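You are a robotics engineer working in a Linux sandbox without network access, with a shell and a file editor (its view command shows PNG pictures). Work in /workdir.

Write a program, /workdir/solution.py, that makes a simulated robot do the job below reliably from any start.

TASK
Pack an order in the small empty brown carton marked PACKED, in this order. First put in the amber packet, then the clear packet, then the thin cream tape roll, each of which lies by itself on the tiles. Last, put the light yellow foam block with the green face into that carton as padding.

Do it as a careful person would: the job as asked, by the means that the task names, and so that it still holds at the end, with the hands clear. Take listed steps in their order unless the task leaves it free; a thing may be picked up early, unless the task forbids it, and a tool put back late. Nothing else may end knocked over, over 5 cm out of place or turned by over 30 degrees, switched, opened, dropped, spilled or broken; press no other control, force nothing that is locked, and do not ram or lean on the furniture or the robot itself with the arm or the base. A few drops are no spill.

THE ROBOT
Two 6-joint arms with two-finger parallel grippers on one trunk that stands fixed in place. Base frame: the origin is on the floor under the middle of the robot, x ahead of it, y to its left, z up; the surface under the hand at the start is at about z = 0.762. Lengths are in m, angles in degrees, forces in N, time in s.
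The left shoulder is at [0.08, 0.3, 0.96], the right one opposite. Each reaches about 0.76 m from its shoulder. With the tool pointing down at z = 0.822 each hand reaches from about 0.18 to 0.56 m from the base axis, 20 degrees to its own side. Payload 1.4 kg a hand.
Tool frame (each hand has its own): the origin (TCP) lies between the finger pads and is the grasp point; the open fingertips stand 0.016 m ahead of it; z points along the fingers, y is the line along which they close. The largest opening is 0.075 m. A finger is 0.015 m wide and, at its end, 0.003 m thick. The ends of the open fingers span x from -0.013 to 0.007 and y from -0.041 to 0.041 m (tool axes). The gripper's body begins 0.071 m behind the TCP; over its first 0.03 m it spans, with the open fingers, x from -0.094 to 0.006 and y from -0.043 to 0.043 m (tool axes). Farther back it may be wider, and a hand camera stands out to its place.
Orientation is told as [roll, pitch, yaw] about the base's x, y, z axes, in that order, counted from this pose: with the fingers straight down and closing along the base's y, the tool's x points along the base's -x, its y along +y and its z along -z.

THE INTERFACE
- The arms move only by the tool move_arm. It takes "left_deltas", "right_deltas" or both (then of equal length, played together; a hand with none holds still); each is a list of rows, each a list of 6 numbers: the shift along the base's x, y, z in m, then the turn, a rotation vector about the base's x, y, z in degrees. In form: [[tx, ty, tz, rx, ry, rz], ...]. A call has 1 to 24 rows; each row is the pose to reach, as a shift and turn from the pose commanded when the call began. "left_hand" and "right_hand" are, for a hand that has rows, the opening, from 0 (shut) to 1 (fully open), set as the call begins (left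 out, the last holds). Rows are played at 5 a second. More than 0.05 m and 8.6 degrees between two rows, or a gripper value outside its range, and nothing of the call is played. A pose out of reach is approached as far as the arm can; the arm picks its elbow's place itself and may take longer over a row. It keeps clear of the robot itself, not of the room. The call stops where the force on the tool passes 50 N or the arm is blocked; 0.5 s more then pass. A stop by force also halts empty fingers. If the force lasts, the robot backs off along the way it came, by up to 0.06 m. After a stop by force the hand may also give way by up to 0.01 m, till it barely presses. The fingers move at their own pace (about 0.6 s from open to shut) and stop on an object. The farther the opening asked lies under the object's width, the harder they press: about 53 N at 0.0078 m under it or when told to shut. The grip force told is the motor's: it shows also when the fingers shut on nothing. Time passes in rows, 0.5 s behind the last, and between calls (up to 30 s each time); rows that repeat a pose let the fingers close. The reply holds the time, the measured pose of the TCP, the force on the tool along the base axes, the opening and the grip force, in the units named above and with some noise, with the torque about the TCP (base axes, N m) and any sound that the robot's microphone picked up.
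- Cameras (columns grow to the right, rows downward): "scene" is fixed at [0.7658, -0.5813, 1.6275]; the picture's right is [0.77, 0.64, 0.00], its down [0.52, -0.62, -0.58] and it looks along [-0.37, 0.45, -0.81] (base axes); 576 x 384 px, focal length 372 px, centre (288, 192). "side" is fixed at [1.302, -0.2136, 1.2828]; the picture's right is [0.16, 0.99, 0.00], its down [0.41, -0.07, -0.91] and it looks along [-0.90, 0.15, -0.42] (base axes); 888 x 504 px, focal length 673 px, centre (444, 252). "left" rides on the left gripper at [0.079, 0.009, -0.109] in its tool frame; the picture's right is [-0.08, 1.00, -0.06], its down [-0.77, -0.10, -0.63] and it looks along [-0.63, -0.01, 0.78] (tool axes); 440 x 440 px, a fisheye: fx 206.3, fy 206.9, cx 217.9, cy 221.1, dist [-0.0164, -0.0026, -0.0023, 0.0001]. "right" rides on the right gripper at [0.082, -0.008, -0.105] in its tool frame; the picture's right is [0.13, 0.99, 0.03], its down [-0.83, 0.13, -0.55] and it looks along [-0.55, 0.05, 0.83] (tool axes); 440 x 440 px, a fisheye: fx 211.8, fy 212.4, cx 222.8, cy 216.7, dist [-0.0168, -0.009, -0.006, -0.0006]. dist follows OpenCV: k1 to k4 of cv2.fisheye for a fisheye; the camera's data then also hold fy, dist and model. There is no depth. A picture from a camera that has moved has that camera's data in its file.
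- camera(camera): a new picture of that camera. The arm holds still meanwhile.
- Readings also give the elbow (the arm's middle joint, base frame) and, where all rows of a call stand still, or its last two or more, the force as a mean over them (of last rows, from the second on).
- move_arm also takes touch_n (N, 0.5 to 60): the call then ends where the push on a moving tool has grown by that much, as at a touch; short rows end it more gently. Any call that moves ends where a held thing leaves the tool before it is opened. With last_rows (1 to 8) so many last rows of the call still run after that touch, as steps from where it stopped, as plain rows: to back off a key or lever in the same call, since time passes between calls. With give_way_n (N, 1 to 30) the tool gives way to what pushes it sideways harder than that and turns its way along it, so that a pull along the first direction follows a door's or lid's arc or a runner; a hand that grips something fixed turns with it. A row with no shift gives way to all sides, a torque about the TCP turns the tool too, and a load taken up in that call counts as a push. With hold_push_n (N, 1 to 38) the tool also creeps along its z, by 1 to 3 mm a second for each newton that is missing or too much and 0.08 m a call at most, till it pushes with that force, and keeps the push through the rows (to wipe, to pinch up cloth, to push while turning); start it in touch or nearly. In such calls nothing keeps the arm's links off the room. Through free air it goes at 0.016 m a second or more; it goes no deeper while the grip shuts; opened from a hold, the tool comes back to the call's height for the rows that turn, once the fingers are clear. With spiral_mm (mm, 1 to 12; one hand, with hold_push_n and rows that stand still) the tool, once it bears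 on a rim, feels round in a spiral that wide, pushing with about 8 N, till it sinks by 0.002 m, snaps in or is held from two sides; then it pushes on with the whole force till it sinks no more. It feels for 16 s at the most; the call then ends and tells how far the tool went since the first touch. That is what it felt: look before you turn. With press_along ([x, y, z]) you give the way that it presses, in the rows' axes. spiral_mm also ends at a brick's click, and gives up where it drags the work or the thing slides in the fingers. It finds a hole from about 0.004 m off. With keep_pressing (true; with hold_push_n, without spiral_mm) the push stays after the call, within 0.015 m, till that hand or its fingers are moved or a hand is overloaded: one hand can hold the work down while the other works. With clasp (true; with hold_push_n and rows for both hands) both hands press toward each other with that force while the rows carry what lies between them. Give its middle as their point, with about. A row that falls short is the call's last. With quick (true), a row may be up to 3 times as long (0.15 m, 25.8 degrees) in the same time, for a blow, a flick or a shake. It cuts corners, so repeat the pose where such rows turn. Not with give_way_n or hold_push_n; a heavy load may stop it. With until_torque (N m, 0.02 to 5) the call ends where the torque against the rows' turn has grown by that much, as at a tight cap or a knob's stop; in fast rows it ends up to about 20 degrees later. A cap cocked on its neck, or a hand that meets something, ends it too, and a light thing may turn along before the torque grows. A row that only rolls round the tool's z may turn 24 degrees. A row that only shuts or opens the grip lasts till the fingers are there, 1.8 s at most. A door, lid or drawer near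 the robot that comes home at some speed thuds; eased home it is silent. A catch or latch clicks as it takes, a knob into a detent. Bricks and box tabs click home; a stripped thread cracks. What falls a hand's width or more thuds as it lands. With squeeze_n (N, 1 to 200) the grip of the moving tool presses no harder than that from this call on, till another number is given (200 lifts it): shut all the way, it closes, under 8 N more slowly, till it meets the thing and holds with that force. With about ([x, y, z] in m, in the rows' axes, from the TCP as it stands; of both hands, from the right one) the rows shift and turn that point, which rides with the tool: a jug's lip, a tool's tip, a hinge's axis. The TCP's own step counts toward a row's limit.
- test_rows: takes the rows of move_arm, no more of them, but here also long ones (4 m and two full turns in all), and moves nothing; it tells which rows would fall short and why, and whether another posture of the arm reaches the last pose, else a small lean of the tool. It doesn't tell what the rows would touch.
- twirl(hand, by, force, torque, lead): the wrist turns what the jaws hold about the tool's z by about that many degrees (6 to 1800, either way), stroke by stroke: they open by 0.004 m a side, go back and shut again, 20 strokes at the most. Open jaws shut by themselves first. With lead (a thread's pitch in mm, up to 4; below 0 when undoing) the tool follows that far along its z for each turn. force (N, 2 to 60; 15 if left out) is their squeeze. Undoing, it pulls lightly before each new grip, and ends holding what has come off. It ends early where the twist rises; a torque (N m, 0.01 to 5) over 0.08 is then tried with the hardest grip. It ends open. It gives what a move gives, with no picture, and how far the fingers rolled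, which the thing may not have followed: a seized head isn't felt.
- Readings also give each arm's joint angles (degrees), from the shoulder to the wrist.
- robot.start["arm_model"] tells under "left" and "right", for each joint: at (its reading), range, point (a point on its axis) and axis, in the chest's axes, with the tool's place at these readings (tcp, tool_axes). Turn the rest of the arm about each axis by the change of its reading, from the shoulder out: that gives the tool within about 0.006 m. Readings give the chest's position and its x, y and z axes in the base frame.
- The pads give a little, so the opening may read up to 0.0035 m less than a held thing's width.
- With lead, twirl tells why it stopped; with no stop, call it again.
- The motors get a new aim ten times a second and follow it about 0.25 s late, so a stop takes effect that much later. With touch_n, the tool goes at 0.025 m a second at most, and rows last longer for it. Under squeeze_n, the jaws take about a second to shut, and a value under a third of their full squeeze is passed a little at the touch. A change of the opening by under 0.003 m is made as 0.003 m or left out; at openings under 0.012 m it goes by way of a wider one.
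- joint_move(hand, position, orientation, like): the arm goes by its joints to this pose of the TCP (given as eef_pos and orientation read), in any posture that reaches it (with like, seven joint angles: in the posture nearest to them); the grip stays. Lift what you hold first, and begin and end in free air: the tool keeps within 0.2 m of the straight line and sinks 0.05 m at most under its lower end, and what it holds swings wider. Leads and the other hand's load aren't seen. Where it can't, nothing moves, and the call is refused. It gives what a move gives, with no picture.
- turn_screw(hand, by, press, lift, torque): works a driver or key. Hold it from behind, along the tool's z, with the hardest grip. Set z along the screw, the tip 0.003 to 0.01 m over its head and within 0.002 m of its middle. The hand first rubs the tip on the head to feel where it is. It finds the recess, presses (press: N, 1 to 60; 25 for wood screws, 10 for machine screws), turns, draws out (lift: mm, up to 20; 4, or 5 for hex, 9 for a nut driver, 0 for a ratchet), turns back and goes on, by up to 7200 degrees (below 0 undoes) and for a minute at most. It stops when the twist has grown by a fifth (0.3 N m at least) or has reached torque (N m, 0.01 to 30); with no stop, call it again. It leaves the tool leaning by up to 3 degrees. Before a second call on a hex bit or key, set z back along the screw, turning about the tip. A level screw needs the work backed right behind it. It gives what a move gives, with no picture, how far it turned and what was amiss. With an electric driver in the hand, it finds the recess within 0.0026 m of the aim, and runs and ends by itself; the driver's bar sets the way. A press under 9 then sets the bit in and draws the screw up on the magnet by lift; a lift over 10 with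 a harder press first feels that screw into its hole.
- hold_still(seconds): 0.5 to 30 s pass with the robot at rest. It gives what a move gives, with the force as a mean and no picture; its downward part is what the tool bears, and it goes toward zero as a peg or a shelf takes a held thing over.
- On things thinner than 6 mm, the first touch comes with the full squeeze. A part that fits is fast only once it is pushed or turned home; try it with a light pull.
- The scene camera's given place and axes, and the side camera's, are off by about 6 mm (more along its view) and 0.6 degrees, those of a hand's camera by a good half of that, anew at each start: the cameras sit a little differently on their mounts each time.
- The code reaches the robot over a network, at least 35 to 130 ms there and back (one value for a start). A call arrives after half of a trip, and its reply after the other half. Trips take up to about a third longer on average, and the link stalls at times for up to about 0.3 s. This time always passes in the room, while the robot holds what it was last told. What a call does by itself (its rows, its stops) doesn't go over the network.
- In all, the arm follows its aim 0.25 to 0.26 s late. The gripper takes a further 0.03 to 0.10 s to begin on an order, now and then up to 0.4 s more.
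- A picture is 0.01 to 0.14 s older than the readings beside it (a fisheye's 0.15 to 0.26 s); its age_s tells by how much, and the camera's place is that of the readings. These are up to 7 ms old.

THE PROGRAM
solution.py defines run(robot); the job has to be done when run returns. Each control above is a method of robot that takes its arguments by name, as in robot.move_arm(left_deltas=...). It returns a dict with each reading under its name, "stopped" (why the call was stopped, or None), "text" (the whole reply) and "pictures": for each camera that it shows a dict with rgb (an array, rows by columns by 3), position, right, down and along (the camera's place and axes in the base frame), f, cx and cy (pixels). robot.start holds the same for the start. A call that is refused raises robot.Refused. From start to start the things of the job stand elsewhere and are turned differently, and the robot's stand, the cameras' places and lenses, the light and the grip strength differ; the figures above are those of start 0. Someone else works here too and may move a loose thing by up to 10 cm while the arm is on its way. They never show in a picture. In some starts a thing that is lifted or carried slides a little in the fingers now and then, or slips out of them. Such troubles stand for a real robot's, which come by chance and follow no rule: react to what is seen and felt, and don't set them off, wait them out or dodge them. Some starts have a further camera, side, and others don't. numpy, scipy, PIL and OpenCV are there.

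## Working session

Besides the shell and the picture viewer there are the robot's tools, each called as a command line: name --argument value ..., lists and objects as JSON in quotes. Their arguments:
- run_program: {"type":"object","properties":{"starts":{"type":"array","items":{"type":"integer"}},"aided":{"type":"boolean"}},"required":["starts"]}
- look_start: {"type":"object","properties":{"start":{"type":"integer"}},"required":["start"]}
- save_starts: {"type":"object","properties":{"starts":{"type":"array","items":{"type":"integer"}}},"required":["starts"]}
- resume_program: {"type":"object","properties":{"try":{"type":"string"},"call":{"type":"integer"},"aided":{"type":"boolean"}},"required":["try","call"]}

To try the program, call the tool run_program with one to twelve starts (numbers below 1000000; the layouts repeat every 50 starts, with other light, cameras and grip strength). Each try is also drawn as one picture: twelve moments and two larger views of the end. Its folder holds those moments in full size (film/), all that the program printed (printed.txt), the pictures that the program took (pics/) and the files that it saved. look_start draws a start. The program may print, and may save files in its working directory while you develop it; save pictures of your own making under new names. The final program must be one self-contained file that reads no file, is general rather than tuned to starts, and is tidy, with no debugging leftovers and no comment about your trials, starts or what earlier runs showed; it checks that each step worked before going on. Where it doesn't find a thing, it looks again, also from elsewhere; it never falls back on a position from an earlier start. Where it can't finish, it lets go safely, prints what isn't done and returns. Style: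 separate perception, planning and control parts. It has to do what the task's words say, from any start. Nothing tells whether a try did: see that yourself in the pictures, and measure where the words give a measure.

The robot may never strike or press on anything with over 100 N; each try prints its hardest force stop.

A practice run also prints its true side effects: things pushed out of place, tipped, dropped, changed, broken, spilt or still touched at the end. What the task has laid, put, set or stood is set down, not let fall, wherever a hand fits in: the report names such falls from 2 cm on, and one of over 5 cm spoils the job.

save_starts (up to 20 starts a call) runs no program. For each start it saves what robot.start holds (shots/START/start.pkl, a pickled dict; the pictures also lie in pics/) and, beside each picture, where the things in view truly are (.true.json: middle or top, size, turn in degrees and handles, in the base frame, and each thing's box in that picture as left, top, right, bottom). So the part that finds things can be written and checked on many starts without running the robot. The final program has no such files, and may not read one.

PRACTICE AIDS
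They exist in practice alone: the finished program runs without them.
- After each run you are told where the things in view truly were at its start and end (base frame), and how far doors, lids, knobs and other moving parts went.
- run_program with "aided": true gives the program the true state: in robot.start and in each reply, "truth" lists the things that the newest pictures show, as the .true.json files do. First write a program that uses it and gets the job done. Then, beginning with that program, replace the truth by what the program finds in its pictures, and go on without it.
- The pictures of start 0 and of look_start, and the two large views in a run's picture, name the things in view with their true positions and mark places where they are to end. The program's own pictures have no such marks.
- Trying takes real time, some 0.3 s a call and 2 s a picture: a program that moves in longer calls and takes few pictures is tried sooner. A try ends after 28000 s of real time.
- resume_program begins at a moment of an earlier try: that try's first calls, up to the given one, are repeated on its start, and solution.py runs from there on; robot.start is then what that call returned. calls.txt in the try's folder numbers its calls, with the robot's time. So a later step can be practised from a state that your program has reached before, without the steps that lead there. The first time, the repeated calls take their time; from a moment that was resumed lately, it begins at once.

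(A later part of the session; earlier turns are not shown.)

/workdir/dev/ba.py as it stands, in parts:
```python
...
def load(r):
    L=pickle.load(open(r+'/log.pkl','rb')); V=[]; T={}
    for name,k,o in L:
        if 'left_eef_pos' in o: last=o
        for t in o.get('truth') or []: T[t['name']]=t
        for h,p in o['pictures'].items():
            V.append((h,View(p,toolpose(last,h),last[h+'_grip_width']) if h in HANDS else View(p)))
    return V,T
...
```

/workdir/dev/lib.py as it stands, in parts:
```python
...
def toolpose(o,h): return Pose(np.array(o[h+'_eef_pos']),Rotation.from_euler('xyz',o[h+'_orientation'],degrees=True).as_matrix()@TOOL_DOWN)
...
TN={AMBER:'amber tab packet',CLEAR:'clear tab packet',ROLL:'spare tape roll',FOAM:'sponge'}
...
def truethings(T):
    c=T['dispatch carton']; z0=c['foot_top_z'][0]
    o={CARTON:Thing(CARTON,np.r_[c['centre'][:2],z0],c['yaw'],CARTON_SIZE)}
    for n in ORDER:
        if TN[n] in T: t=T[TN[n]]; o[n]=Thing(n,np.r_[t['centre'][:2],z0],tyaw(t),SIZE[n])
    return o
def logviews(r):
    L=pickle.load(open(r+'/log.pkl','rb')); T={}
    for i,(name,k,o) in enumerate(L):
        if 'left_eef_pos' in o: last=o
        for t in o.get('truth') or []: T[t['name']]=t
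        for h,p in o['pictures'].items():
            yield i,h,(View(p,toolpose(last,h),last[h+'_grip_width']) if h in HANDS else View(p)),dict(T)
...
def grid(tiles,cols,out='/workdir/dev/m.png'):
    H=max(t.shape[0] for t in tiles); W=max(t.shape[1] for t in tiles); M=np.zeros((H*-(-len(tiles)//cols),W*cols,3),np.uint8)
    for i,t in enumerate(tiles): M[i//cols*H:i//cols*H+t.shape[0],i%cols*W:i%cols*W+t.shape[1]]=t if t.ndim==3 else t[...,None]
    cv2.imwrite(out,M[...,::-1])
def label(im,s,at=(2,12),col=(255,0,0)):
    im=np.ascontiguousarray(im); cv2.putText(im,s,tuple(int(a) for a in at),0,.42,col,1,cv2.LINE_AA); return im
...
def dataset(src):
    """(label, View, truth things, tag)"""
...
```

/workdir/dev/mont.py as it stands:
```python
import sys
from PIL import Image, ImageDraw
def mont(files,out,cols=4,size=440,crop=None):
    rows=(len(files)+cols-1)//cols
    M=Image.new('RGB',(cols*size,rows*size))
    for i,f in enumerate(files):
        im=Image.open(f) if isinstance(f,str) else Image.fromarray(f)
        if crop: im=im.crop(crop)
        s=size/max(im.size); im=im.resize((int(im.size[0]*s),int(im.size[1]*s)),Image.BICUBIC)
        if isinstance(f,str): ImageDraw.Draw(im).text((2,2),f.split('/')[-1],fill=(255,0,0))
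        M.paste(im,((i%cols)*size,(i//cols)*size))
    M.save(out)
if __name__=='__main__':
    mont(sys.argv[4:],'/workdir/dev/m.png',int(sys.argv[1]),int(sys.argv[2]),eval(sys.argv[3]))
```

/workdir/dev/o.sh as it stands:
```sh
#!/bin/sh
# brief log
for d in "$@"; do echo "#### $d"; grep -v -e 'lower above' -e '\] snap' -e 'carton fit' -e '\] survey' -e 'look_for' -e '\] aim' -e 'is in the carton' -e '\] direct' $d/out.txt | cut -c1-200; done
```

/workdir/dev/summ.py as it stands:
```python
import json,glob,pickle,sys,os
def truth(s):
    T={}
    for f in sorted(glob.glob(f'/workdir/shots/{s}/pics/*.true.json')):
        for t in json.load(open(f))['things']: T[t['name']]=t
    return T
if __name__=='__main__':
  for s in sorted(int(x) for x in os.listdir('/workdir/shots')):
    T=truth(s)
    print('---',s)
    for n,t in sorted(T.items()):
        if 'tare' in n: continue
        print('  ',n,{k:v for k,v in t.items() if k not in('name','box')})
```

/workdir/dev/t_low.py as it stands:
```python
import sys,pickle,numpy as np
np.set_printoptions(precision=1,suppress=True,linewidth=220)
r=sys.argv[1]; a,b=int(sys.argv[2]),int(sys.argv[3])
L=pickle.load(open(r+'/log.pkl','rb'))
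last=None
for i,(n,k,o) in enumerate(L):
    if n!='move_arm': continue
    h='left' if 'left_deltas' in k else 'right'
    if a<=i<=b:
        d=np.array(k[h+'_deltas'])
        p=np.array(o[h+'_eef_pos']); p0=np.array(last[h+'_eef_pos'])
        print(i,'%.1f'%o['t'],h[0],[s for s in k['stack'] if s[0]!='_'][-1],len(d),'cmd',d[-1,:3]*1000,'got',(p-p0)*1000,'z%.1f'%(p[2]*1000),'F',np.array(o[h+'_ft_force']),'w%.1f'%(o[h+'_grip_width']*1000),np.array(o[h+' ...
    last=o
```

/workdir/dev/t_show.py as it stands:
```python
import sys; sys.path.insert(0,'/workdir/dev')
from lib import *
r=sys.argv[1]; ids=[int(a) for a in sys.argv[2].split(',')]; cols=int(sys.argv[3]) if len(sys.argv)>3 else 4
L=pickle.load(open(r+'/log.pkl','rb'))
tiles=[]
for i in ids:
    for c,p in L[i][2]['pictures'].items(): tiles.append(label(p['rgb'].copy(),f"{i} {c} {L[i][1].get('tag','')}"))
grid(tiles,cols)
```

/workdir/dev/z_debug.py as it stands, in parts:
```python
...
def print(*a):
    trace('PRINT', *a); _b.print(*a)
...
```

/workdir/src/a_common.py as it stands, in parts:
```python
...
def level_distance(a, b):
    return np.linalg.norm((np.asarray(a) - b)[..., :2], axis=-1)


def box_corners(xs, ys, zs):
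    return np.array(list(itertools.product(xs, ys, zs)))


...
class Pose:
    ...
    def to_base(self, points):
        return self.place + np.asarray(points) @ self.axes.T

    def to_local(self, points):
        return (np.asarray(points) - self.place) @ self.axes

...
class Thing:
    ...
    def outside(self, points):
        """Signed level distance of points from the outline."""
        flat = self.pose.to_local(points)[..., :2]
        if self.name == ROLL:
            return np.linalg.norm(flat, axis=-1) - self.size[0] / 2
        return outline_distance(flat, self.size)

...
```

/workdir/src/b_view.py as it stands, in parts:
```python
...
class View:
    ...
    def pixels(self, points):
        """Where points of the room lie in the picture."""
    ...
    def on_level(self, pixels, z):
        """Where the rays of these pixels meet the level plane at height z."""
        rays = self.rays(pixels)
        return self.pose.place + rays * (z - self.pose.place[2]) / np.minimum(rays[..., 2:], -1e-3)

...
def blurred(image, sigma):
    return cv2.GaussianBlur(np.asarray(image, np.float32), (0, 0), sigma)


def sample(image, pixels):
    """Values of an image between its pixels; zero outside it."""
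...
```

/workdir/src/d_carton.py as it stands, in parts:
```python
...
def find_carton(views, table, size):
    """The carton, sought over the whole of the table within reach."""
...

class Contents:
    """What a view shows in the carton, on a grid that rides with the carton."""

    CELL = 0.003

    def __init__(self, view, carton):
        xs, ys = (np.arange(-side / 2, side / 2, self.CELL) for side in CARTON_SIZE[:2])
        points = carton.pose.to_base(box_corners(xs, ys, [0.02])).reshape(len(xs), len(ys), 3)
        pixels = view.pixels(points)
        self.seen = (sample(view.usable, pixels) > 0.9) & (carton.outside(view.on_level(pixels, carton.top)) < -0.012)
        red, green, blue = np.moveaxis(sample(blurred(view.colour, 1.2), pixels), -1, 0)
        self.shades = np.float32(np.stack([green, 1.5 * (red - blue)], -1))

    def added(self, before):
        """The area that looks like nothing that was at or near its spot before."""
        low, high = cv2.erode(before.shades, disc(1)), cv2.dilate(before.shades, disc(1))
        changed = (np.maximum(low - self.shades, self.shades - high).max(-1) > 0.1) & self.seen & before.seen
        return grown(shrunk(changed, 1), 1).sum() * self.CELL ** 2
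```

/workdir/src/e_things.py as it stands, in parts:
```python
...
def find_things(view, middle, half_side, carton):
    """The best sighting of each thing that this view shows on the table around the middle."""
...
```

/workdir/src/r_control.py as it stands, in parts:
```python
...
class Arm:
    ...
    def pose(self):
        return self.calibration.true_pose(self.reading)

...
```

```bash
cd /workdir && cat > dev/t_cont.py <<'E'
import sys; sys.path.insert(0,'/workdir/dev')
from lib import *
tiles=[]
for r in sys.argv[1:]:
    row=[]
    L=pickle.load(open('runs/'+r+'/log.pkl','rb'))
    for i,h,v,T in logviews('runs/'+r):
        if h!='scene' or i==0: continue
        c=truethings(T)[CARTON]
        p=v.pixels(c.place+0.05*UP).astype(int)
        im=v.rgb[max(p[1]-60,0):p[1]+60,max(p[0]-70,0):p[0]+70]
        row.append(label(cv2.resize(im,None,fx=2,fy=2,interpolation=cv2.INTER_CUBIC),f'{r[9:]}/{i}'))
    row=row[:1]+row[-4:]
    tiles+=row
grid(tiles,5)
E
python3 dev/t_cont.py 008_start0 008_start1 008_start4 008_start5 008_start6 008_start10
```

```text
(no output)
```

View /workdir/dev/m.png

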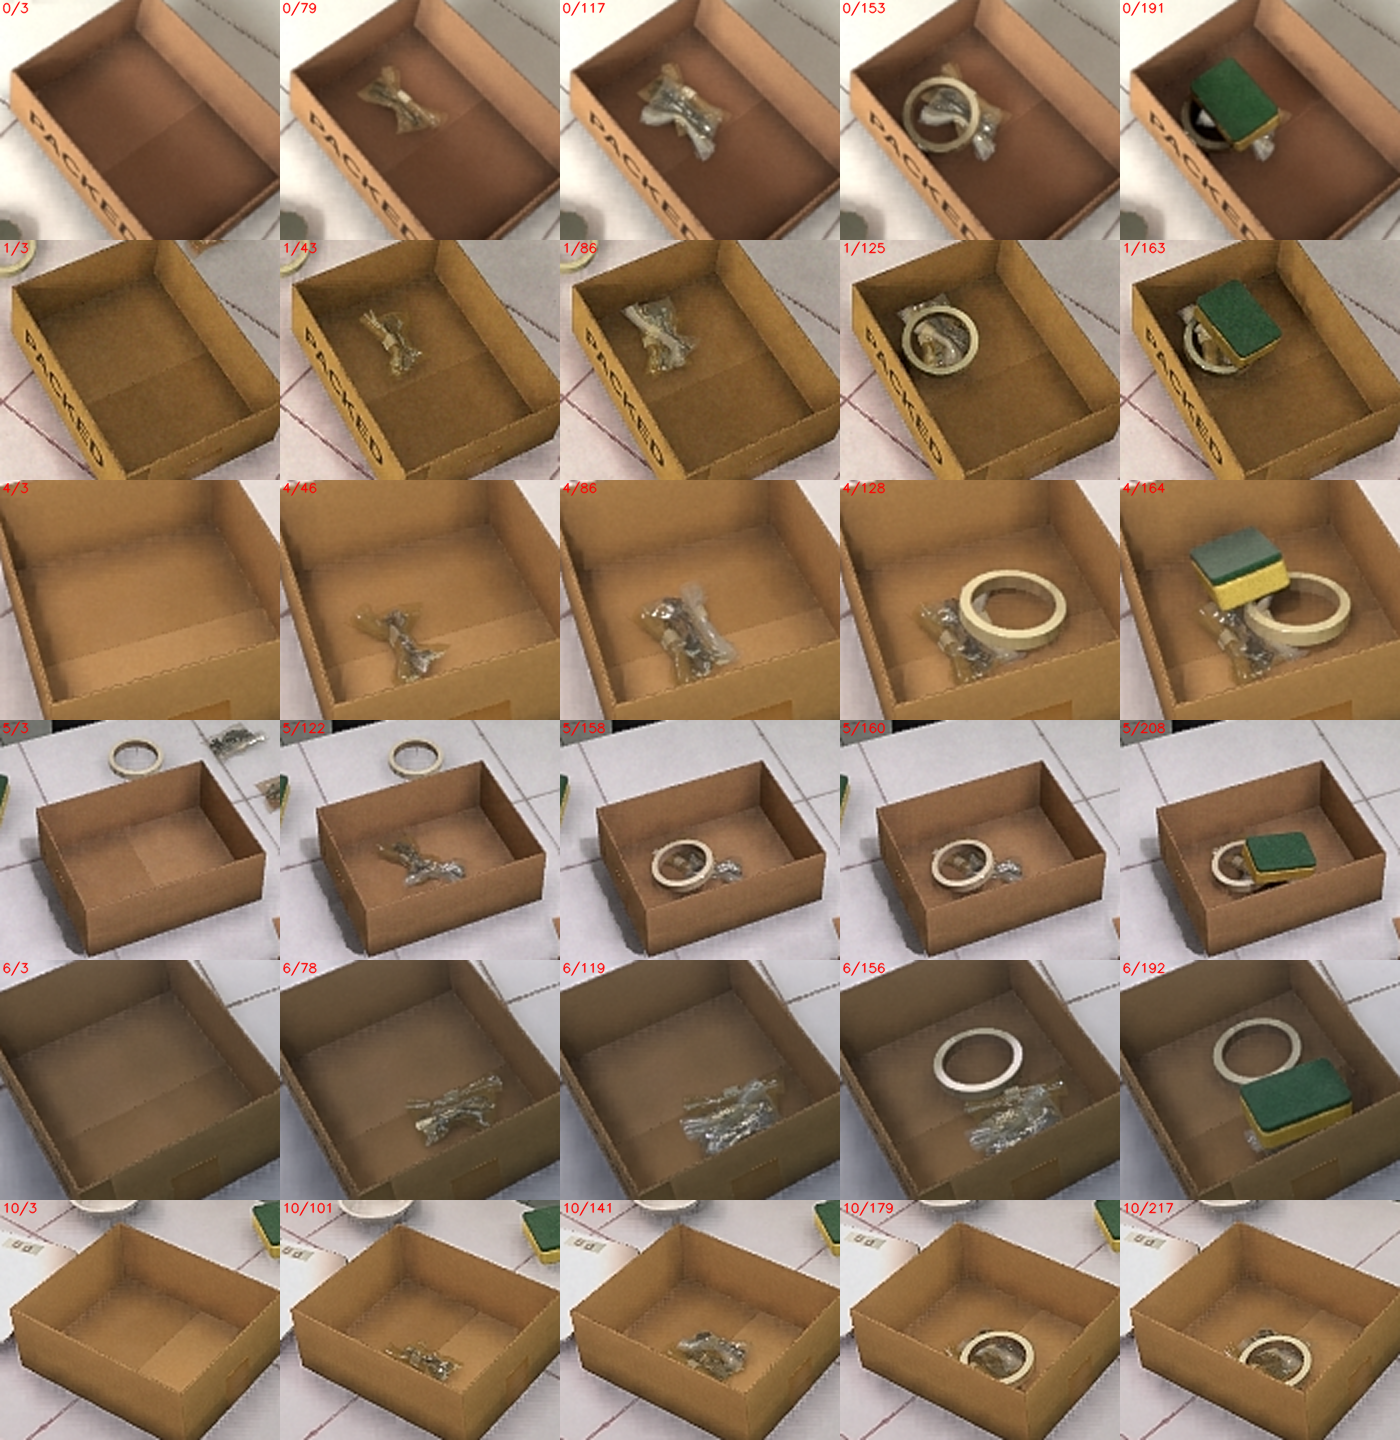

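```bash
cd /workdir && sed -n '/===== foam/,$p' runs/008_start10/out.txt | cut -c1-170; python3 dev/t_low.py runs/008_start10 192 216; cat dev/e6.py
```

```text
[180 307] ===== foam block
[180 307] choose [7.0, 1.2] detour 5.1
[182 320]   carton fit <carto 0.583 -0.255 0.752 y91 s1.00 err 4 -1 y-0> [269.8 209.2  99.9]
[182 320] look_for right <foam  0.269 -0.258 0.751 y52 s1.00 err 0 -1 y0>
[184 323] aim <foam  0.268 -0.256 0.753 y53 s1.00 err -1 1 y1> miss 4.2 cost 0.0
[186 325] aim <foam  0.268 -0.256 0.753 y53 s1.00 err -1 1 y1> miss 1.7 cost 0.0
[188 328]    lower above 34.9 stalled 0.0 lag [2.2 1.  1.8] F 2.6
[189 329]    lower above 28.4 stalled 0.0 lag [1.7 1.1 2.3] F 1.6
[190 330]    lower above 21.7 stalled 0.0 lag [2.8 1.1 2.6] F 1.9
[191 331]    lower above 14.0 stalled 0.0 lag [2.8 1.1 1.9] F 1.7
[192 332]    lower above 7.3 stalled 0.0 lag [3.7 1.5 2.2] F 1.2
[193 333]    lower above 3.3 stalled 0.0 lag [3.8 1.5 5.1] F 5.4
[194 334]    lower above 3.0 stalled 6.7 lag [ 3.9  2.  11.8] F 14.9
[195 334] touch aside [-0.5 -0.5 -3.3]
[195 334] snap down
[198 337] gripped 0.0614
[199 339] snap lifted
[200 339] direct 0.8 detour 5.1
[203 347]   carton fit <carto 0.579 -0.256 0.754 y90 s1.00 err 0 -2 y-1> [269.8 209.2  99.9]
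[204 349] set_down cost 0.8 lean 0 gap 31 leeway 20
[206 352]    lower above 6.9 stalled 0.0 lag [3.2 1.  7.8] F 1.7
[207 353]    lower above 1.6 stalled 0.0 lag [4.9 0.8 9.5] F 3.1
[208 354]    lower above -0.7 stalled 4.6 lag [ 6.6  1.1 14.1] F 4.0
[209 355]    lower above -1.0 stalled 11.4 lag [ 8.   1.6 20.8] F 6.3
[210 356] placed [ 4.   1.2 -0.5] width 0.0525
[210 356] snap placed
[214 361] snap left
[218 365] survey <carto 0.585 -0.238 0.757 y89 s0.62 err 6 16 y-2> <foam  0.499 0.019 0.760 y57 s0.67 err 187 447 y-89>
[218 365] added 26.5
[220 377]   carton fit <carto 0.578 -0.264 0.755 y91 s0.99 err -1 -10 y-0> [269.8 209.2  99.9]
[220 377] look_for left
[220 377] PRINT The foam block is in the carton.
[221 382] cpu 83
192 331.6 r move 2 cmd [-0.2 -0.1 -7. ] got [ 0.7  0.4 -6.7] z776.0 F [-0.3  0.8  1.2] w74.7 [ 16.2 139.1  24.6] 
193 332.6 r move 2 cmd [-0.6 -0.2 -7. ] got [-0.5 -0.3 -4.1] z771.9 F [ 0.1 -0.5  5.4] w74.7 [ 16.9 139.5  23.5] 
194 333.5 r move 2 cmd [-0.3 -0.1 -7. ] got [-0.2  0.4 -0.3] z771.6 F [-0.6  0.1 14.9] w74.7 [ 17.  139.5  23.4] 
195 334.3 r move 1 cmd [0.  0.  6.7] got [ 0.2 -0.5  0.3] z771.9 F [1.6 1.1 6.6] w74.7 [ 16.9 139.5  23.5] 
197 335.9 r move 1 cmd [0. 0. 0.] got [-2.1  0.6 -0.5] z771.4 F [0.2 1.4 6.1] w61.4 [ 17.  139.5  23.7] 
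198 336.9 r move 2 cmd [0. 0. 0.] got [0. 0. 0.] z771.4 F [0.6 0.9 5.7] w61.4 [ 17.  139.5  23.7] 
199 338.6 r move 6 cmd [ 1.9  2.  50.1] got [-2.2 -0.9 41.6] z813.0 F [ 1.8  1.6 -3.1] w52.5 [  8.8 136.7  35.1] 
201 345.5 r move 22 cmd [283.8  16.5  92.1] got [286.6  19.3  98.8] z911.8 F [ 1.2 -0.5  0.2] w52.5 [50.9 47.1 74.9] 
202 346.9 r move 4 cmd [ 27.4 -15.1  -1.6] got [ 24.8 -15.8  -0.8] z911.0 F [-2.5  0.9 -0.4] w52.5 [55.3 39.7 77.2] 
204 348.7 r move 2 cmd [-3.8 -0.8  2.3] got [-3.9 -1.4 -8.2] z902.8 F [5.  0.3 0.6] w52.5 [55.1 41.7 76.4] 
205 351.5 r move 11 cmd [   0.1   -0.  -113.5] got [   4.2    0.7 -100.9] z801.9 F [-1.  -0.8  0.9] w52.5 [68.6 38.3 72.8] 
206 352.4 r move 2 cmd [-1.  -0.7 -7. ] got [ 0.1 -1.  -5.2] z796.7 F [-0.5  1.6  1.7] w52.5 [68.5 39.6 71.5] 
207 353.4 r move 2 cmd [-1.1 -0.2 -7. ] got [ 0.6 -0.4 -5.3] z791.4 F [12.2  1.6  3.1] w52.5 [68.4 41.1 69.8] 
208 354.3 r move 2 cmd [-1.4  0.  -7. ] got [ 0.4  0.3 -2.4] z789.0 F [-4.2 -0.1  4. ] w52.5 [68.1 42.3 68.6] 
209 355.3 r move 2 cmd [-0. -0. -7.] got [ 1.4  0.5 -0.3] z788.7 F [3.6 1.  6.3] w52.5 [68.1 42.4 68.1] 
210 356.0 r move 1 cmd [ 0.   0.  11.4] got [-0.5  0.4  0.5] z789.2 F [ 0.5 -0.2  2.5] w52.5 [68.  42.4 68.3] 
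212 357.1 r move 1 cmd [0. 0. 0.] got [-1.8 -0.5 -0.9] z788.3 F [-5.9  0.6  1.5] w75.1 [68.5 41.6 69.2] 
213 358.2 r move 3 cmd [ 3.5  0.8 20.6] got [-2.   0.9 10.4] z798.7 F [-13.2  -0.9   0.2] w75.1 [69.1 38.  73.2] 
214 361.0 r move 11 cmd [ -0.1   0.  109.5] got [ -0.8  -1.4 100.2] z898.9 F [ 1.6  0.8 -0.7] w75.1 [56.5 40.  77.4] 
216 364.8 r move 16 cmd [-273.2 -179.3  111.5] got [-272.1 -180.3  117.8] z1016.7 F [ 3.9 -0.3  0.8] w75.1 [-1.5 96.9 70.4] 
import numpy as np, pickle
def run(robot):
    L=[]
    def pic(tag):
        o=robot.camera(camera='right'); L.append(('camera',{'tag':tag},o))
        t=[t for t in o.get('truth',[]) if t['name']=='sponge']
        print(tag,t and t[0]['centre']); return t and t[0]['centre'][2]
    def mv(d,n=1,**k):
        o=robot.move_arm(right_deltas=np.linspace(0,np.r_[d,0,0,0],n+1)[1:].tolist(),**k); print(o['right_grip_width'],o['stopped'] or '',end=' ')
    pic("start")
    mv([0,0,-.045],4); pic('up')
    mv([0,0,0],right_hand=0.0,squeeze_n=200); pic('shut')
    mv([0,0,0],right_hand=1.0,squeeze_n=200); z=pic('open')
    if z>.805:
        robot.move_arm(right_deltas=[[0,0,0,0,0,a] for a in (11,-11,11,-11,0,0)]); z=pic('rolled')
    if z>.805:
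        robot.move_arm(right_deltas=[[0,0,a,0,0,0] for a in (.04,0,.04,0,.04,0,0)]); z=pic('shaken')
    pickle.dump(L,open('log.pkl','wb'))
```

```bash
cd /workdir && sed -n '196,203p' runs/008_start10/calls.txt | cut -c1-150; cat > dev/e7.py <<'E'
import numpy as np, pickle
def run(robot):
    L=[]
    def pic(tag):
        o=robot.camera(camera='right'); L.append(('camera',{'tag':tag},o))
        t=[t for t in o.get('truth',[]) if t['name']=='sponge']
        print(tag,t and t[0]['centre']); return t and t[0]['centre'][2]
    def mv(d,n=1,**k):
        o=robot.move_arm(right_deltas=np.linspace(0,np.r_[d,0,0,0],n+1)[1:].tolist(),**k); print(o['right_grip_width'],o['stopped'] or '',end=' ')
    pic("start")
    mv([0,0,-.035],4); pic('down')
    mv([0,0,0],right_hand=1.0,squeeze_n=200); pic('open')
    mv([0,0,.06],4); pic('up')
    pickle.dump(L,open('log.pkl','wb'))
E
cp dev/e7.py solution.py
```

```text
196 334.3 s camera
197 335.9 s move_arm
198 336.9 s move_arm
199 338.6 s move_arm
200 338.8 s camera
201 345.5 s move_arm
202 346.9 s move_arm
203 346.9 s camera
```

resume_program --try "008_start10" --call 200 --aided true

```text
start 10: the program ran to its end; ended at 343 s after 7 calls; force stops 0; side effects: none; picture: runs/013_start10/film.png
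truly, at the start (base frame, m): amber tab packet middle [0.537, 0.089, 0.764], turned -103.0 degrees; dispatch carton middle [0.57, -0.259, 0.806], turned -90.0 degrees; clear tab packet middle [0.363, 0.063, 0.764], turned -95.0 degrees; spare tape roll middle [0.342, -0.089, 0.763], turned -114.0 degrees; sponge middle [0.269, -0.257, 0.772]; white counting dish middle [0.343, -0.532, 0.771], turned -83.0 degrees; kitchen scale middle [0.589, -0.535, 0.765], turned -79.0 degrees; kitchen scale tare button middle [0.52, -0.607, 0.775], slid to -0.0 (shut 0.0, open 0.002)
truly, at the end (base frame, m): amber tab packet middle [0.603, -0.256, 0.764]; dispatch carton middle [0.579, -0.254, 0.806], turned -89.0 degrees; clear tab packet middle [0.572, -0.256, 0.767]; spare tape roll middle [0.599, -0.232, 0.777], turned 163.0 degrees; sponge middle [0.272, -0.254, 0.772], turned 52.0 degrees; white counting dish middle [0.343, -0.532, 0.771], turned -83.0 degrees; kitchen scale middle [0.589, -0.535, 0.765], turned -79.0 degrees
truly, parts that move: kitchen scale tare button slides from 0 (shut) to 2 (open) mm: -0 at the start, -0 to -0 on the way, -0 at the end; carton flap turns from 0 (shut) to 80 (open) degrees: -0.1 at the start, -0.1 to -0.1 on the way, -0.1 at the end; right goods cupboard door turns from 0 (shut) to 100 (open) degrees: 9.1 at the start, 9.1 to 9.1 on the way, 9.1 at the end
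start [0.264, -0.257, 0.813]
0.0525  down [0.269, -0.256, 0.784]
0.0751  open [0.271, -0.253, 0.772]
0.0751  up [0.272, -0.254, 0.772]
```

```bash
cd /workdir && sed -i 's/^    mv(\[0,0,-.035\],4); pic(.down.)$//' dev/e7.py && cp dev/e7.py solution.py && tail -6 solution.py
```

```text
        o=robot.move_arm(right_deltas=np.linspace(0,np.r_[d,0,0,0],n+1)[1:].tolist(),**k); print(o['right_grip_width'],o['stopped'] or '',end=' ')
    pic("start")

    mv([0,0,0],right_hand=1.0,squeeze_n=200); pic('open')
    mv([0,0,.06],4); pic('up')
    pickle.dump(L,open('log.pkl','wb'))
```

resume_program --try "008_start10" --call 206 --aided true

```text
start 10: the program ran to its end; ended at 355 s after 5 calls; force stops 0; side effects: none; picture: runs/014_start10/film.png
truly, at the start (base frame, m): amber tab packet middle [0.537, 0.089, 0.764], turned -103.0 degrees; dispatch carton middle [0.57, -0.259, 0.806], turned -90.0 degrees; clear tab packet middle [0.363, 0.063, 0.764], turned -95.0 degrees; spare tape roll middle [0.342, -0.089, 0.763], turned -114.0 degrees; sponge middle [0.269, -0.257, 0.772]; white counting dish middle [0.343, -0.532, 0.771], turned -83.0 degrees; kitchen scale middle [0.589, -0.535, 0.765], turned -79.0 degrees; kitchen scale tare button middle [0.52, -0.607, 0.775], slid to -0.0 (shut 0.0, open 0.002)
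truly, at the end (base frame, m): amber tab packet middle [0.603, -0.256, 0.764]; dispatch carton middle [0.579, -0.254, 0.806], turned -89.0 degrees; clear tab packet middle [0.572, -0.256, 0.767]; spare tape roll middle [0.6, -0.232, 0.776], turned 163.0 degrees; sponge middle [0.582, -0.254, 0.799], turned -94.0 degrees; kitchen scale middle [0.589, -0.535, 0.765], turned -79.0 degrees; white counting dish middle [0.343, -0.532, 0.771], turned -83.0 degrees; blue tub middle [0.845, -0.571, 0.783], turned -100.0 degrees; carton flap middle [0.802, 0.089, 0.758], turned to -0.1 degrees (shut 0.0, open 80.0)
truly, parts that move: kitchen scale tare button slides from 0 (shut) to 2 (open) mm: -0 at the start, -0 to -0 on the way, -0 at the end; carton flap turns from 0 (shut) to 80 (open) degrees: -0.1 at the start, -0.1 to -0.1 on the way, -0.1 at the end
start [0.581, -0.253, 0.798]
0.0751  open [0.583, -0.254, 0.799]
0.0751  up [0.582, -0.254, 0.799]
```

```bash
cd /workdir && cat > dev/t_slide.py <<'E'
import sys,re; sys.path.insert(0,'/workdir/dev')
from lib import *
for r in sys.argv[1:]:
    L=pickle.load(open('runs/'+r+'/log.pkl','rb'))
    lines=open('runs/'+r+'/out.txt').read().splitlines()
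    cur={};pl={}
    for l in lines:
        m=re.match(r'\[(\d+) \d+\] ===== (.*)',l)
        if m: cur[int(m[1])]=m[2]
        m=re.match(r'\[(\d+) \d+\] placed \[(.*)\]',l)
        if m: pl[int(m[1])+1]=float(m[2].split()[2])
    T={};name=None;s=''
    for i,(n,k,o) in enumerate(L):
        name=cur.get(i,name)
        if 'left_eef_pos' in o: last=o
        for t in o.get('truth') or []: T[t['name']]=t
        tag=k.get('tag')
        if tag in('lifted','placed','left'):
            h=k['camera']; z0=T['dispatch carton']['foot_top_z'][0]
            z=T[TN[name]]['centre'][2]; tz=last[h+'_eef_pos'][2]
            loc=toolpose(last,h).to_local(np.array(T[TN[name]]['centre']))*1000
            if tag=='lifted': s=f'{r} {name[:5]} lifted {loc}'
            if tag=='placed': s+=f' placed {loc} z {1000*(z-z0):.0f} (hand vs plan {pl.get(i)})'
            if tag=='left': print(s,f'left z {1000*(z-z0):.0f}')
E
python3 dev/t_slide.py 008_start0 008_start1 008_start4 008_start5 008_start6 008_start10 | sort -k2,2 -s
```

```text
008_start0 amber lifted [-3.4 -4.3 12.2] placed [ -2.3 -11.4  17.1] z 8 (hand vs plan 3.2) left z 8
008_start0 amber lifted [ 0.4  3.6 12.2] placed [1.5 3.8 6.7] z 15 (hand vs plan -6.1) left z 12
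008_start1 amber lifted [ 0.5 -3.3 13. ] placed [7.  1.5 9.7] z 18 (hand vs plan -5.9) left z 12
008_start4 amber lifted [ 1.5  1.3 14.6] placed [-2.7 10.7 15.9] z 14 (hand vs plan -9.0) left z 12
008_start5 amber lifted [-0.6 -0.8 14.8] placed [-3.7  0.2  9.9] z 7 (hand vs plan 1.2) left z 7
008_start5 amber lifted [-2.9 -1.5 10.8] placed [ 0.2  8.7 14.1] z 21 (hand vs plan -4.7) left z 11
008_start6 amber lifted [ -6.2 -10.2  10.7] placed [ -8.3 -10.5   9.5] z 8 (hand vs plan 7.9) left z 7
008_start6 amber lifted [3.5 0.9 8.5] placed [ 3.4 -0.8  6.7] z 13 (hand vs plan -9.5) left z 11
008_start10 amber lifted [ 19.7 -26.8  29. ] placed [34.4 15.9 32.8] z 11 (hand vs plan -7.9) left z 6
008_start10 amber lifted [-10.9   4.3  13.1] placed [-12.1   5.5   8.1] z 12 (hand vs plan -2.4) left z 11
008_start0 clear lifted [ 1.5 -7.  20.8] placed [-0.6 -5.9 10.5] z 25 (hand vs plan -3.2) left z 18
008_start1 clear lifted [12.7  3.3 16.3] placed [ 8.9 -0.6  0.9] z 20 (hand vs plan -7.6) left z 21
008_start4 clear lifted [ 0.9  6.4 11.3] placed [-8.5 12.9 17.7] z 16 (hand vs plan -13.2) left z 19
008_start5 clear lifted [-4.9  5.5 15.5] placed [-3.7  4.  11.6] z 15 (hand vs plan -9.4) left z 13
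008_start6 clear lifted [-0.3  1.8 13.5] placed [-2.3 -1.9  2.4] z 19 (hand vs plan -13.7) left z 16
008_start10 clear lifted [ 4.  -2.4 13.2] placed [ 2.4 -6.3  7.3] z 16 (hand vs plan -18.1) left z 14
008_start0 foam  lifted [ 3.3 -1.6  0.2] placed [ 2.   0.4 -4.8] z 51 (hand vs plan -16.2) left z 49
008_start1 foam  lifted [11.   2.8  4.3] placed [5.5 4.9 1. ] z 44 (hand vs plan -3.6) left z 46
008_start4 foam  lifted [2.9 0.9 1.1] placed [ 3.   1.2 -0.3] z 40 (hand vs plan 7.0) left z 37
008_start5 foam  lifted [ 3.5 -0.9  0.1] placed [ 7.8 -2.8  1.7] z 44 (hand vs plan 0.9) left z 43
008_start6 foam  lifted [ 4.1  1.  -0.8] placed [ 2.6  1.5 -4.8] z 36 (hand vs plan -18.4) left z 40
008_start10 foam  lifted [2.9 2.1 0. ] placed [ 1.2  2.  -4.8] z 38 (hand vs plan -0.5) left z 109
008_start0 tape  lifted [ -3.3 -39.2   9.8] placed [ -3.2 -40.3   7.5] z 28 (hand vs plan -2.3) left z 26
008_start1 tape  lifted [-6.2 43.  13.4] placed [-8.2 45.5  1.7] z 21 (hand vs plan -20.9) left z 23
008_start4 tape  lifted [-0.  43.   9.7] placed [-0.8 42.7  5.2] z 17 (hand vs plan -8.6) left z 19
008_start5 tape  lifted [ -5.2 -42.5  10. ] placed [ -4.  -41.4   9.2] z 20 (hand vs plan -7.3) left z 21
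008_start6 tape  lifted [  0.5 -35.8  10.5] placed [  1.2 -38.9   8.4] z 20 (hand vs plan -2.9) left z 14
008_start10 tape  lifted [-5.2 41.5 10.3] placed [-9.2 41.7  8. ] z 18 (hand vs plan -9.0) left z 21
```

```bash
cd /workdir; for r in 009 011 012; do echo "## $r"; cat runs/${r}_start10/printed.txt | cut -c1-160; done; python3 dev/t_show.py runs/008_start10 203,211,215,177 4
```

```text
## 009
[ 0.579 -0.254  0.788] 0.0751 None open [0.587, -0.255, 0.797]
[ 0.575 -0.254  0.792] 0.0751 None up0 [0.582, -0.254, 0.798]
[ 0.573 -0.253  0.801] 0.0751 None up1 [0.58, -0.254, 0.798]
[ 0.573 -0.254  0.812] 0.0751 None up2 [0.579, -0.254, 0.798]
[ 0.573 -0.253  0.826] 0.0751 None up3 [0.579, -0.254, 0.798]
[ 0.574 -0.254  0.843] 0.0751 None up4 [0.583, -0.254, 0.808]
## 011
0.0751  0.0751  up [0.552, -0.261, 0.794]
0.0  shut [0.552, -0.261, 0.794]
0.0747  open [0.552, -0.261, 0.794]
## 012
start [0.59, -0.254, 0.865]
0.0751  up [0.592, -0.255, 0.827]
0.0  shut [0.57, -0.253, 0.813]
0.0751  open [0.562, -0.257, 0.798]
```

View /workdir/dev/m.png

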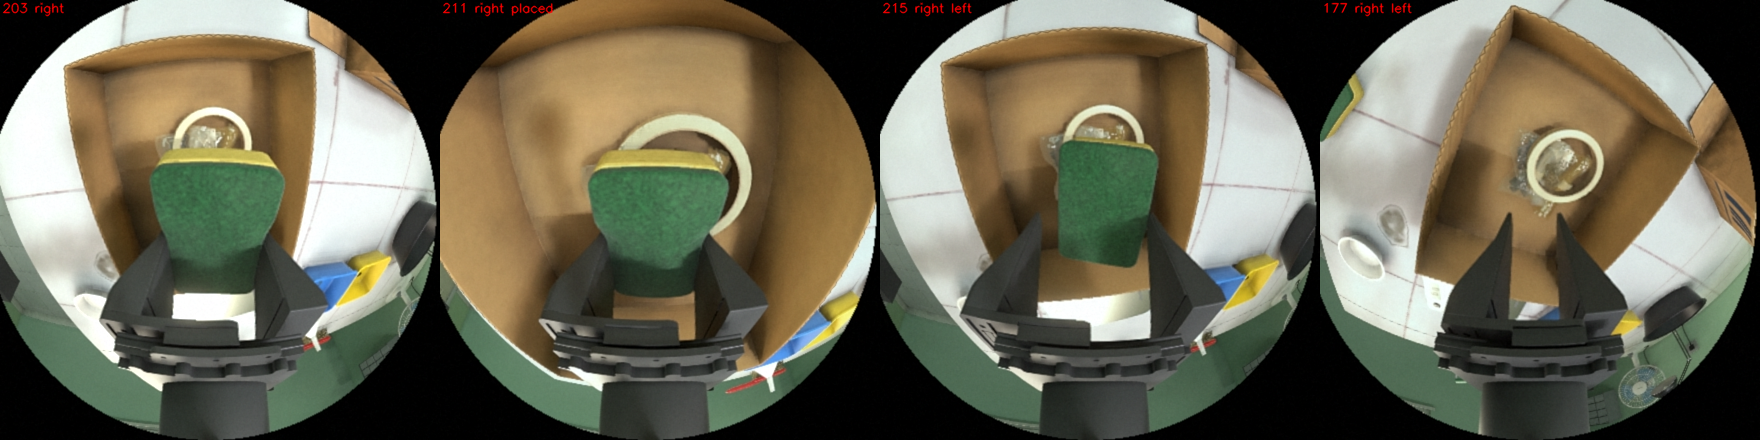

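```bash
cd /workdir && cat > dev/t_cont2.py <<'E'
import sys; sys.path.insert(0,'/workdir/dev')
from lib import *
tiles=[]
def cgrid(view,carton):
    xs, ys = (np.arange(-side / 2, side / 2, .003) for side in CARTON_SIZE[:2])
    points = carton.pose.to_base(box_corners(xs, ys, [0.02])).reshape(len(xs), len(ys), 3)
    pixels = view.pixels(points)
    seen = (sample(view.usable, pixels) > 0.9) & (carton.outside(view.on_level(pixels, carton.top)) < -0.012)
    return sample(blurred(view.colour, 0.8), pixels), seen
for r in sys.argv[1:]:
    row=[]
    for i,h,v,T in logviews('runs/'+r):
        if h!='scene' or i==0: continue
        c=truethings(T)[CARTON]
        col,seen=cgrid(v,c)
        d=(col-np.median(col[seen],0))
        R,G,B=np.moveaxis(d,-1,0)
        ims=[np.clip(128+k*a,0,255)*seen for a,k in ((G,150),(G-R,400),(B-G,400))]
        im=np.hstack(ims).astype(np.uint8)
        row.append(label(cv2.cvtColor(cv2.resize(im,None,fx=1.6,fy=1.6),cv2.COLOR_GRAY2RGB),f'{r[9:]}/{i}'))
    row=row[:1]+row[-4:]
    tiles+=row
grid(tiles,5)
E
python3 dev/t_cont2.py 008_start0 008_start1 008_start4 008_start6 008_start10 006_start2 006_start3
```

```text
(no output)
```

View /workdir/dev/m.png

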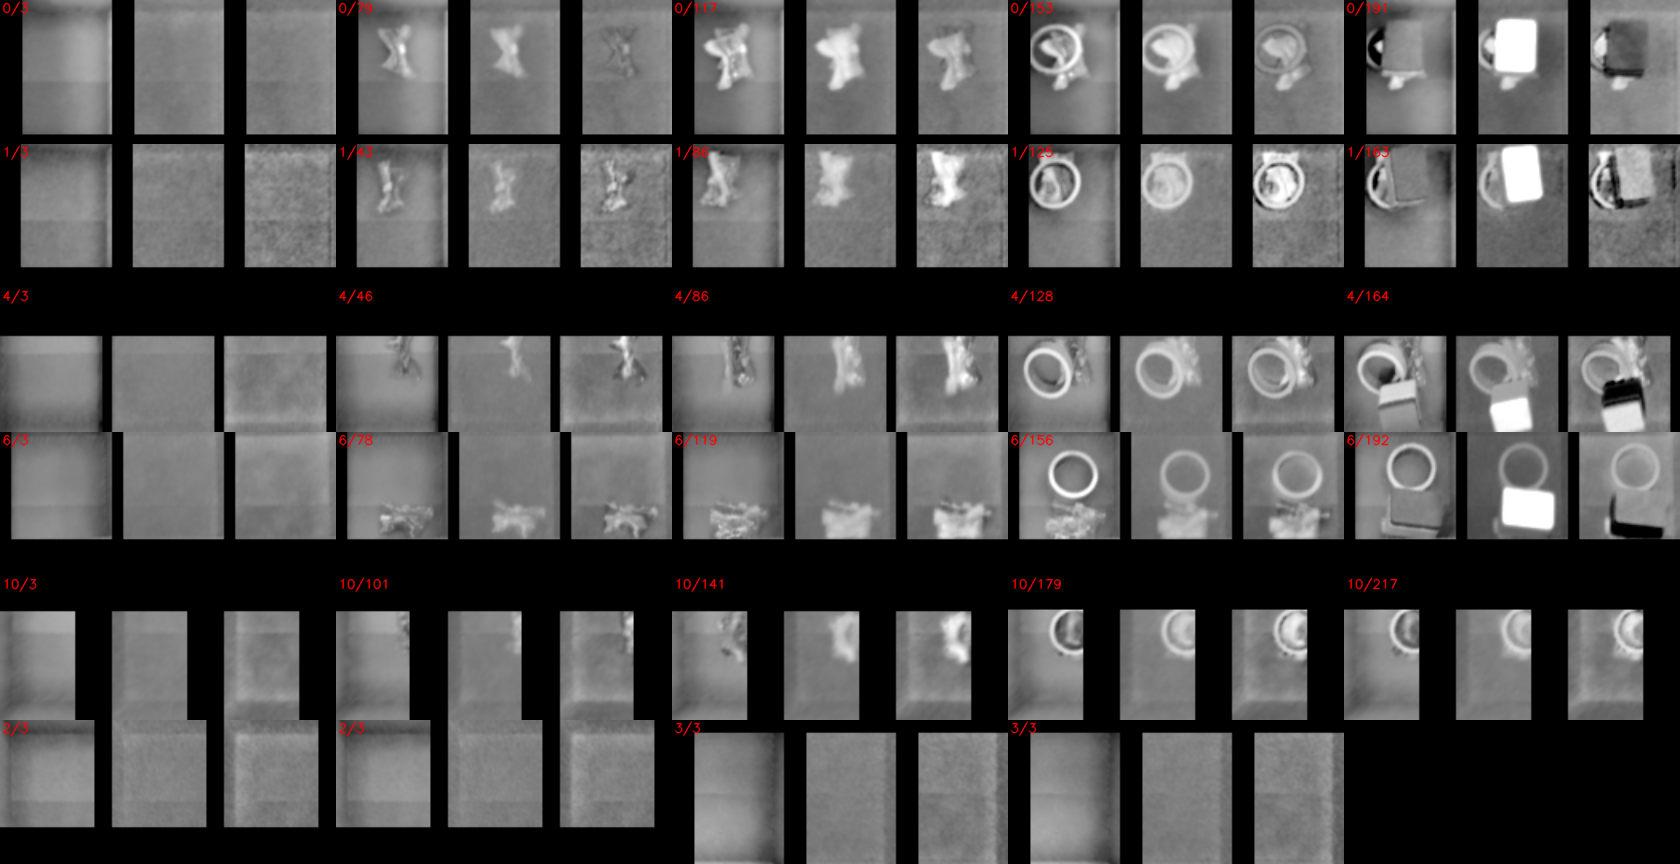

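```bash
cd /workdir && python3 - <<'E'
import re
p='src/d_carton.py'; s=open(p).read()
i=s.index('class Contents:')
s=s[:i]+'''def fullness(view, carton):
    """The area in the carton that is less red than its bare floor, weighted by how much less."""
    cell = 0.003
    xs, ys = (np.arange(0.008 - side / 2, side / 2 - 0.008, cell) for side in carton.size[:2])
    pixels = view.pixels(carton.pose.to_base(box_corners(xs, ys, [0.02])))
    seen = (sample(view.usable, pixels) > 0.9) & (carton.outside(view.on_level(pixels, carton.top)) < -0.008)
    if not seen.any():
        return 0.0
    red, green, _ = sample(blurred(view.colour, 1.2), pixels[seen]).T
    paler = np.percentile(red - green, 65) - (red - green)
    return np.sum(paler[paler > 0.06]) * cell ** 2


'''
open(p,'w').write(s)
E
cat > dev/t_cont3.py <<'E'
import sys; sys.path.insert(0,'/workdir/dev')
from lib import *
for r in sys.argv[1:]:
    V=[x for x in logviews('runs/'+r) if x[1] in('scene','side') and x[0]]
    out=[]
    for j,(i,h,v,T) in enumerate(V):
        if h!='scene': continue
        c=truethings(T)[CARTON]
        vs=[v]+[x[2] for x in V[j+1:j+2] if x[1]=='side']
        f=find_carton(vs,c.place[2],CARTON_SIZE)
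        n=sum(c.outside(t.place)<0 for k,t in truethings(T).items() if k!=CARTON)
        out.append(f'{n}:{fullness(v,f)*1e4:.2f}')
    print(r,*out)
E
python3 dev/t_cont3.py 008_start0 008_start1 008_start4 008_start5 008_start6 008_start10 &
cat > dev/t_down.py <<'E'
import sys; sys.path.insert(0,'/workdir/dev')
from lib import *
for r in sys.argv[1:]:
    out=[]
    for n,v,T,tag in dataset(r):
        if tag!='down': continue
        W=truethings(T)
        name=min(ORDER,key=lambda k: level_distance(W[k].place,v.tool.place))
        z=v.tool.to_base([0,0,FINGERTIP])[2]
        F=find_things(v,np.r_[v.tool.place[:2],z],0.18,W[CARTON])
        t=F.get(name)
        out.append(f'{name[:4]} '+(f's{t.score:.2f} {(t.place-W[name].place)[:2]*1000}' if t else 'NONE'))
    print(r,' | '.join(out))
E
python3 dev/t_down.py 008_start0 008_start1 008_start4 008_start5 008_start6 008_start10; wait; dev/o.sh runs/008_start10 | head -24
```

```text
008_start0 0:0.48 1:5.53 2:14.79 3:19.10 4:58.18
008_start1 0:0.01 1:3.49 2:9.11 3:15.59 4:46.55
008_start4 0:0.00 1:1.94 2:7.08 3:12.81 4:30.38
008_start5 0:0.00 0:0.00 1:1.69 2:5.11 3:8.80 3:8.89 4:41.81
008_start6 0:0.00 1:3.46 2:7.19 3:10.70 4:41.00
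008_start10 0:0.00 1:2.30 2:7.13 3:8.99 3:8.45
008_start0 ambe s0.74 [ 0.3 -4.5] | ambe s0.97 [0.7 0.3] | clea s0.72 [-1.9 -4.7] | tape s0.58 [1.7 6.1] | foam s0.64 [-1.1 -1.3]
008_start1 ambe s0.70 [ 1.2 -4.1] | clea s0.64 [ 6.2 -3.3] | tape s0.56 [1.6 3. ] | foam s0.90 [ 0.3 -8.5]
008_start4 ambe s0.52 [ 4.6 -1.4] | clea s0.76 [5.9 1.9] | tape s0.56 [-1.3 -2.7] | foam NONE
008_start5 ambe NONE | ambe s0.63 [-0.5 -4.2] | clea s0.60 [0.1 4. ] | tape s0.61 [-1.9  6.5] | foam s0.71 [-0.2 -3.1]
008_start6 ambe NONE | ambe s0.76 [-5.8 -4.6] | clea s0.77 [0.  3.7] | tape s0.58 [-3.7  3.6] | foam s0.84 [1.4 0.4]
008_start10 ambe s0.75 [30.7 -3.3] | ambe s0.87 [20.8 26.4] | ambe s0.73 [-0.8  1.2] | clea s0.70 [-0.   2.8] | tape s0.53 [1.3 1. ] | foam NONE
#### runs/008_start10
[8 19] ===== amber packet
[8 19] choose [4.0, 12.1] detour 4.0
[24 45] touch aside [-0.1 -0.9  2.4]
[28 53] PRINT Trying again: the fingers missed the amber packet.
[28 53] choose [4.8, 19.5] detour 4.0
[30 61] PRINT Trying again: the amber packet isn't where it was.
[30 61] choose [9.3, inf] detour 4.0
[46 86] touch aside [-4.4  1.   4.4]
[49 92] gripped 0.0019
[52 98] set_down cost 0.6 lean 43 gap 81 leeway 20
[59 105] placed [ 6.7 -5.  -7.9] width 0.0019
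[64 110] choose [12.4, 1.4] detour 12.0
[80 138] touch aside [0.3 0.7 0.1]
[83 144] gripped 0.0067
[88 153] set_down cost 0.0 lean 6 gap 29 leeway 16
[94 160] placed [ 6.2  3.3 -2.4] width 0.0067
[102 169] added 32.5
[102 169] ===== clear packet
[102 169] choose [4.8, 1.0] detour 4.8
[117 199] touch aside [ 0.6  0.8 -0.8]
[120 206] gripped 0.0044
[127 227] set_down cost 1.0 lean 0 gap 37 leeway 20
[134 235] placed [  1.6   0.5 -18.1] width 0.0048
```

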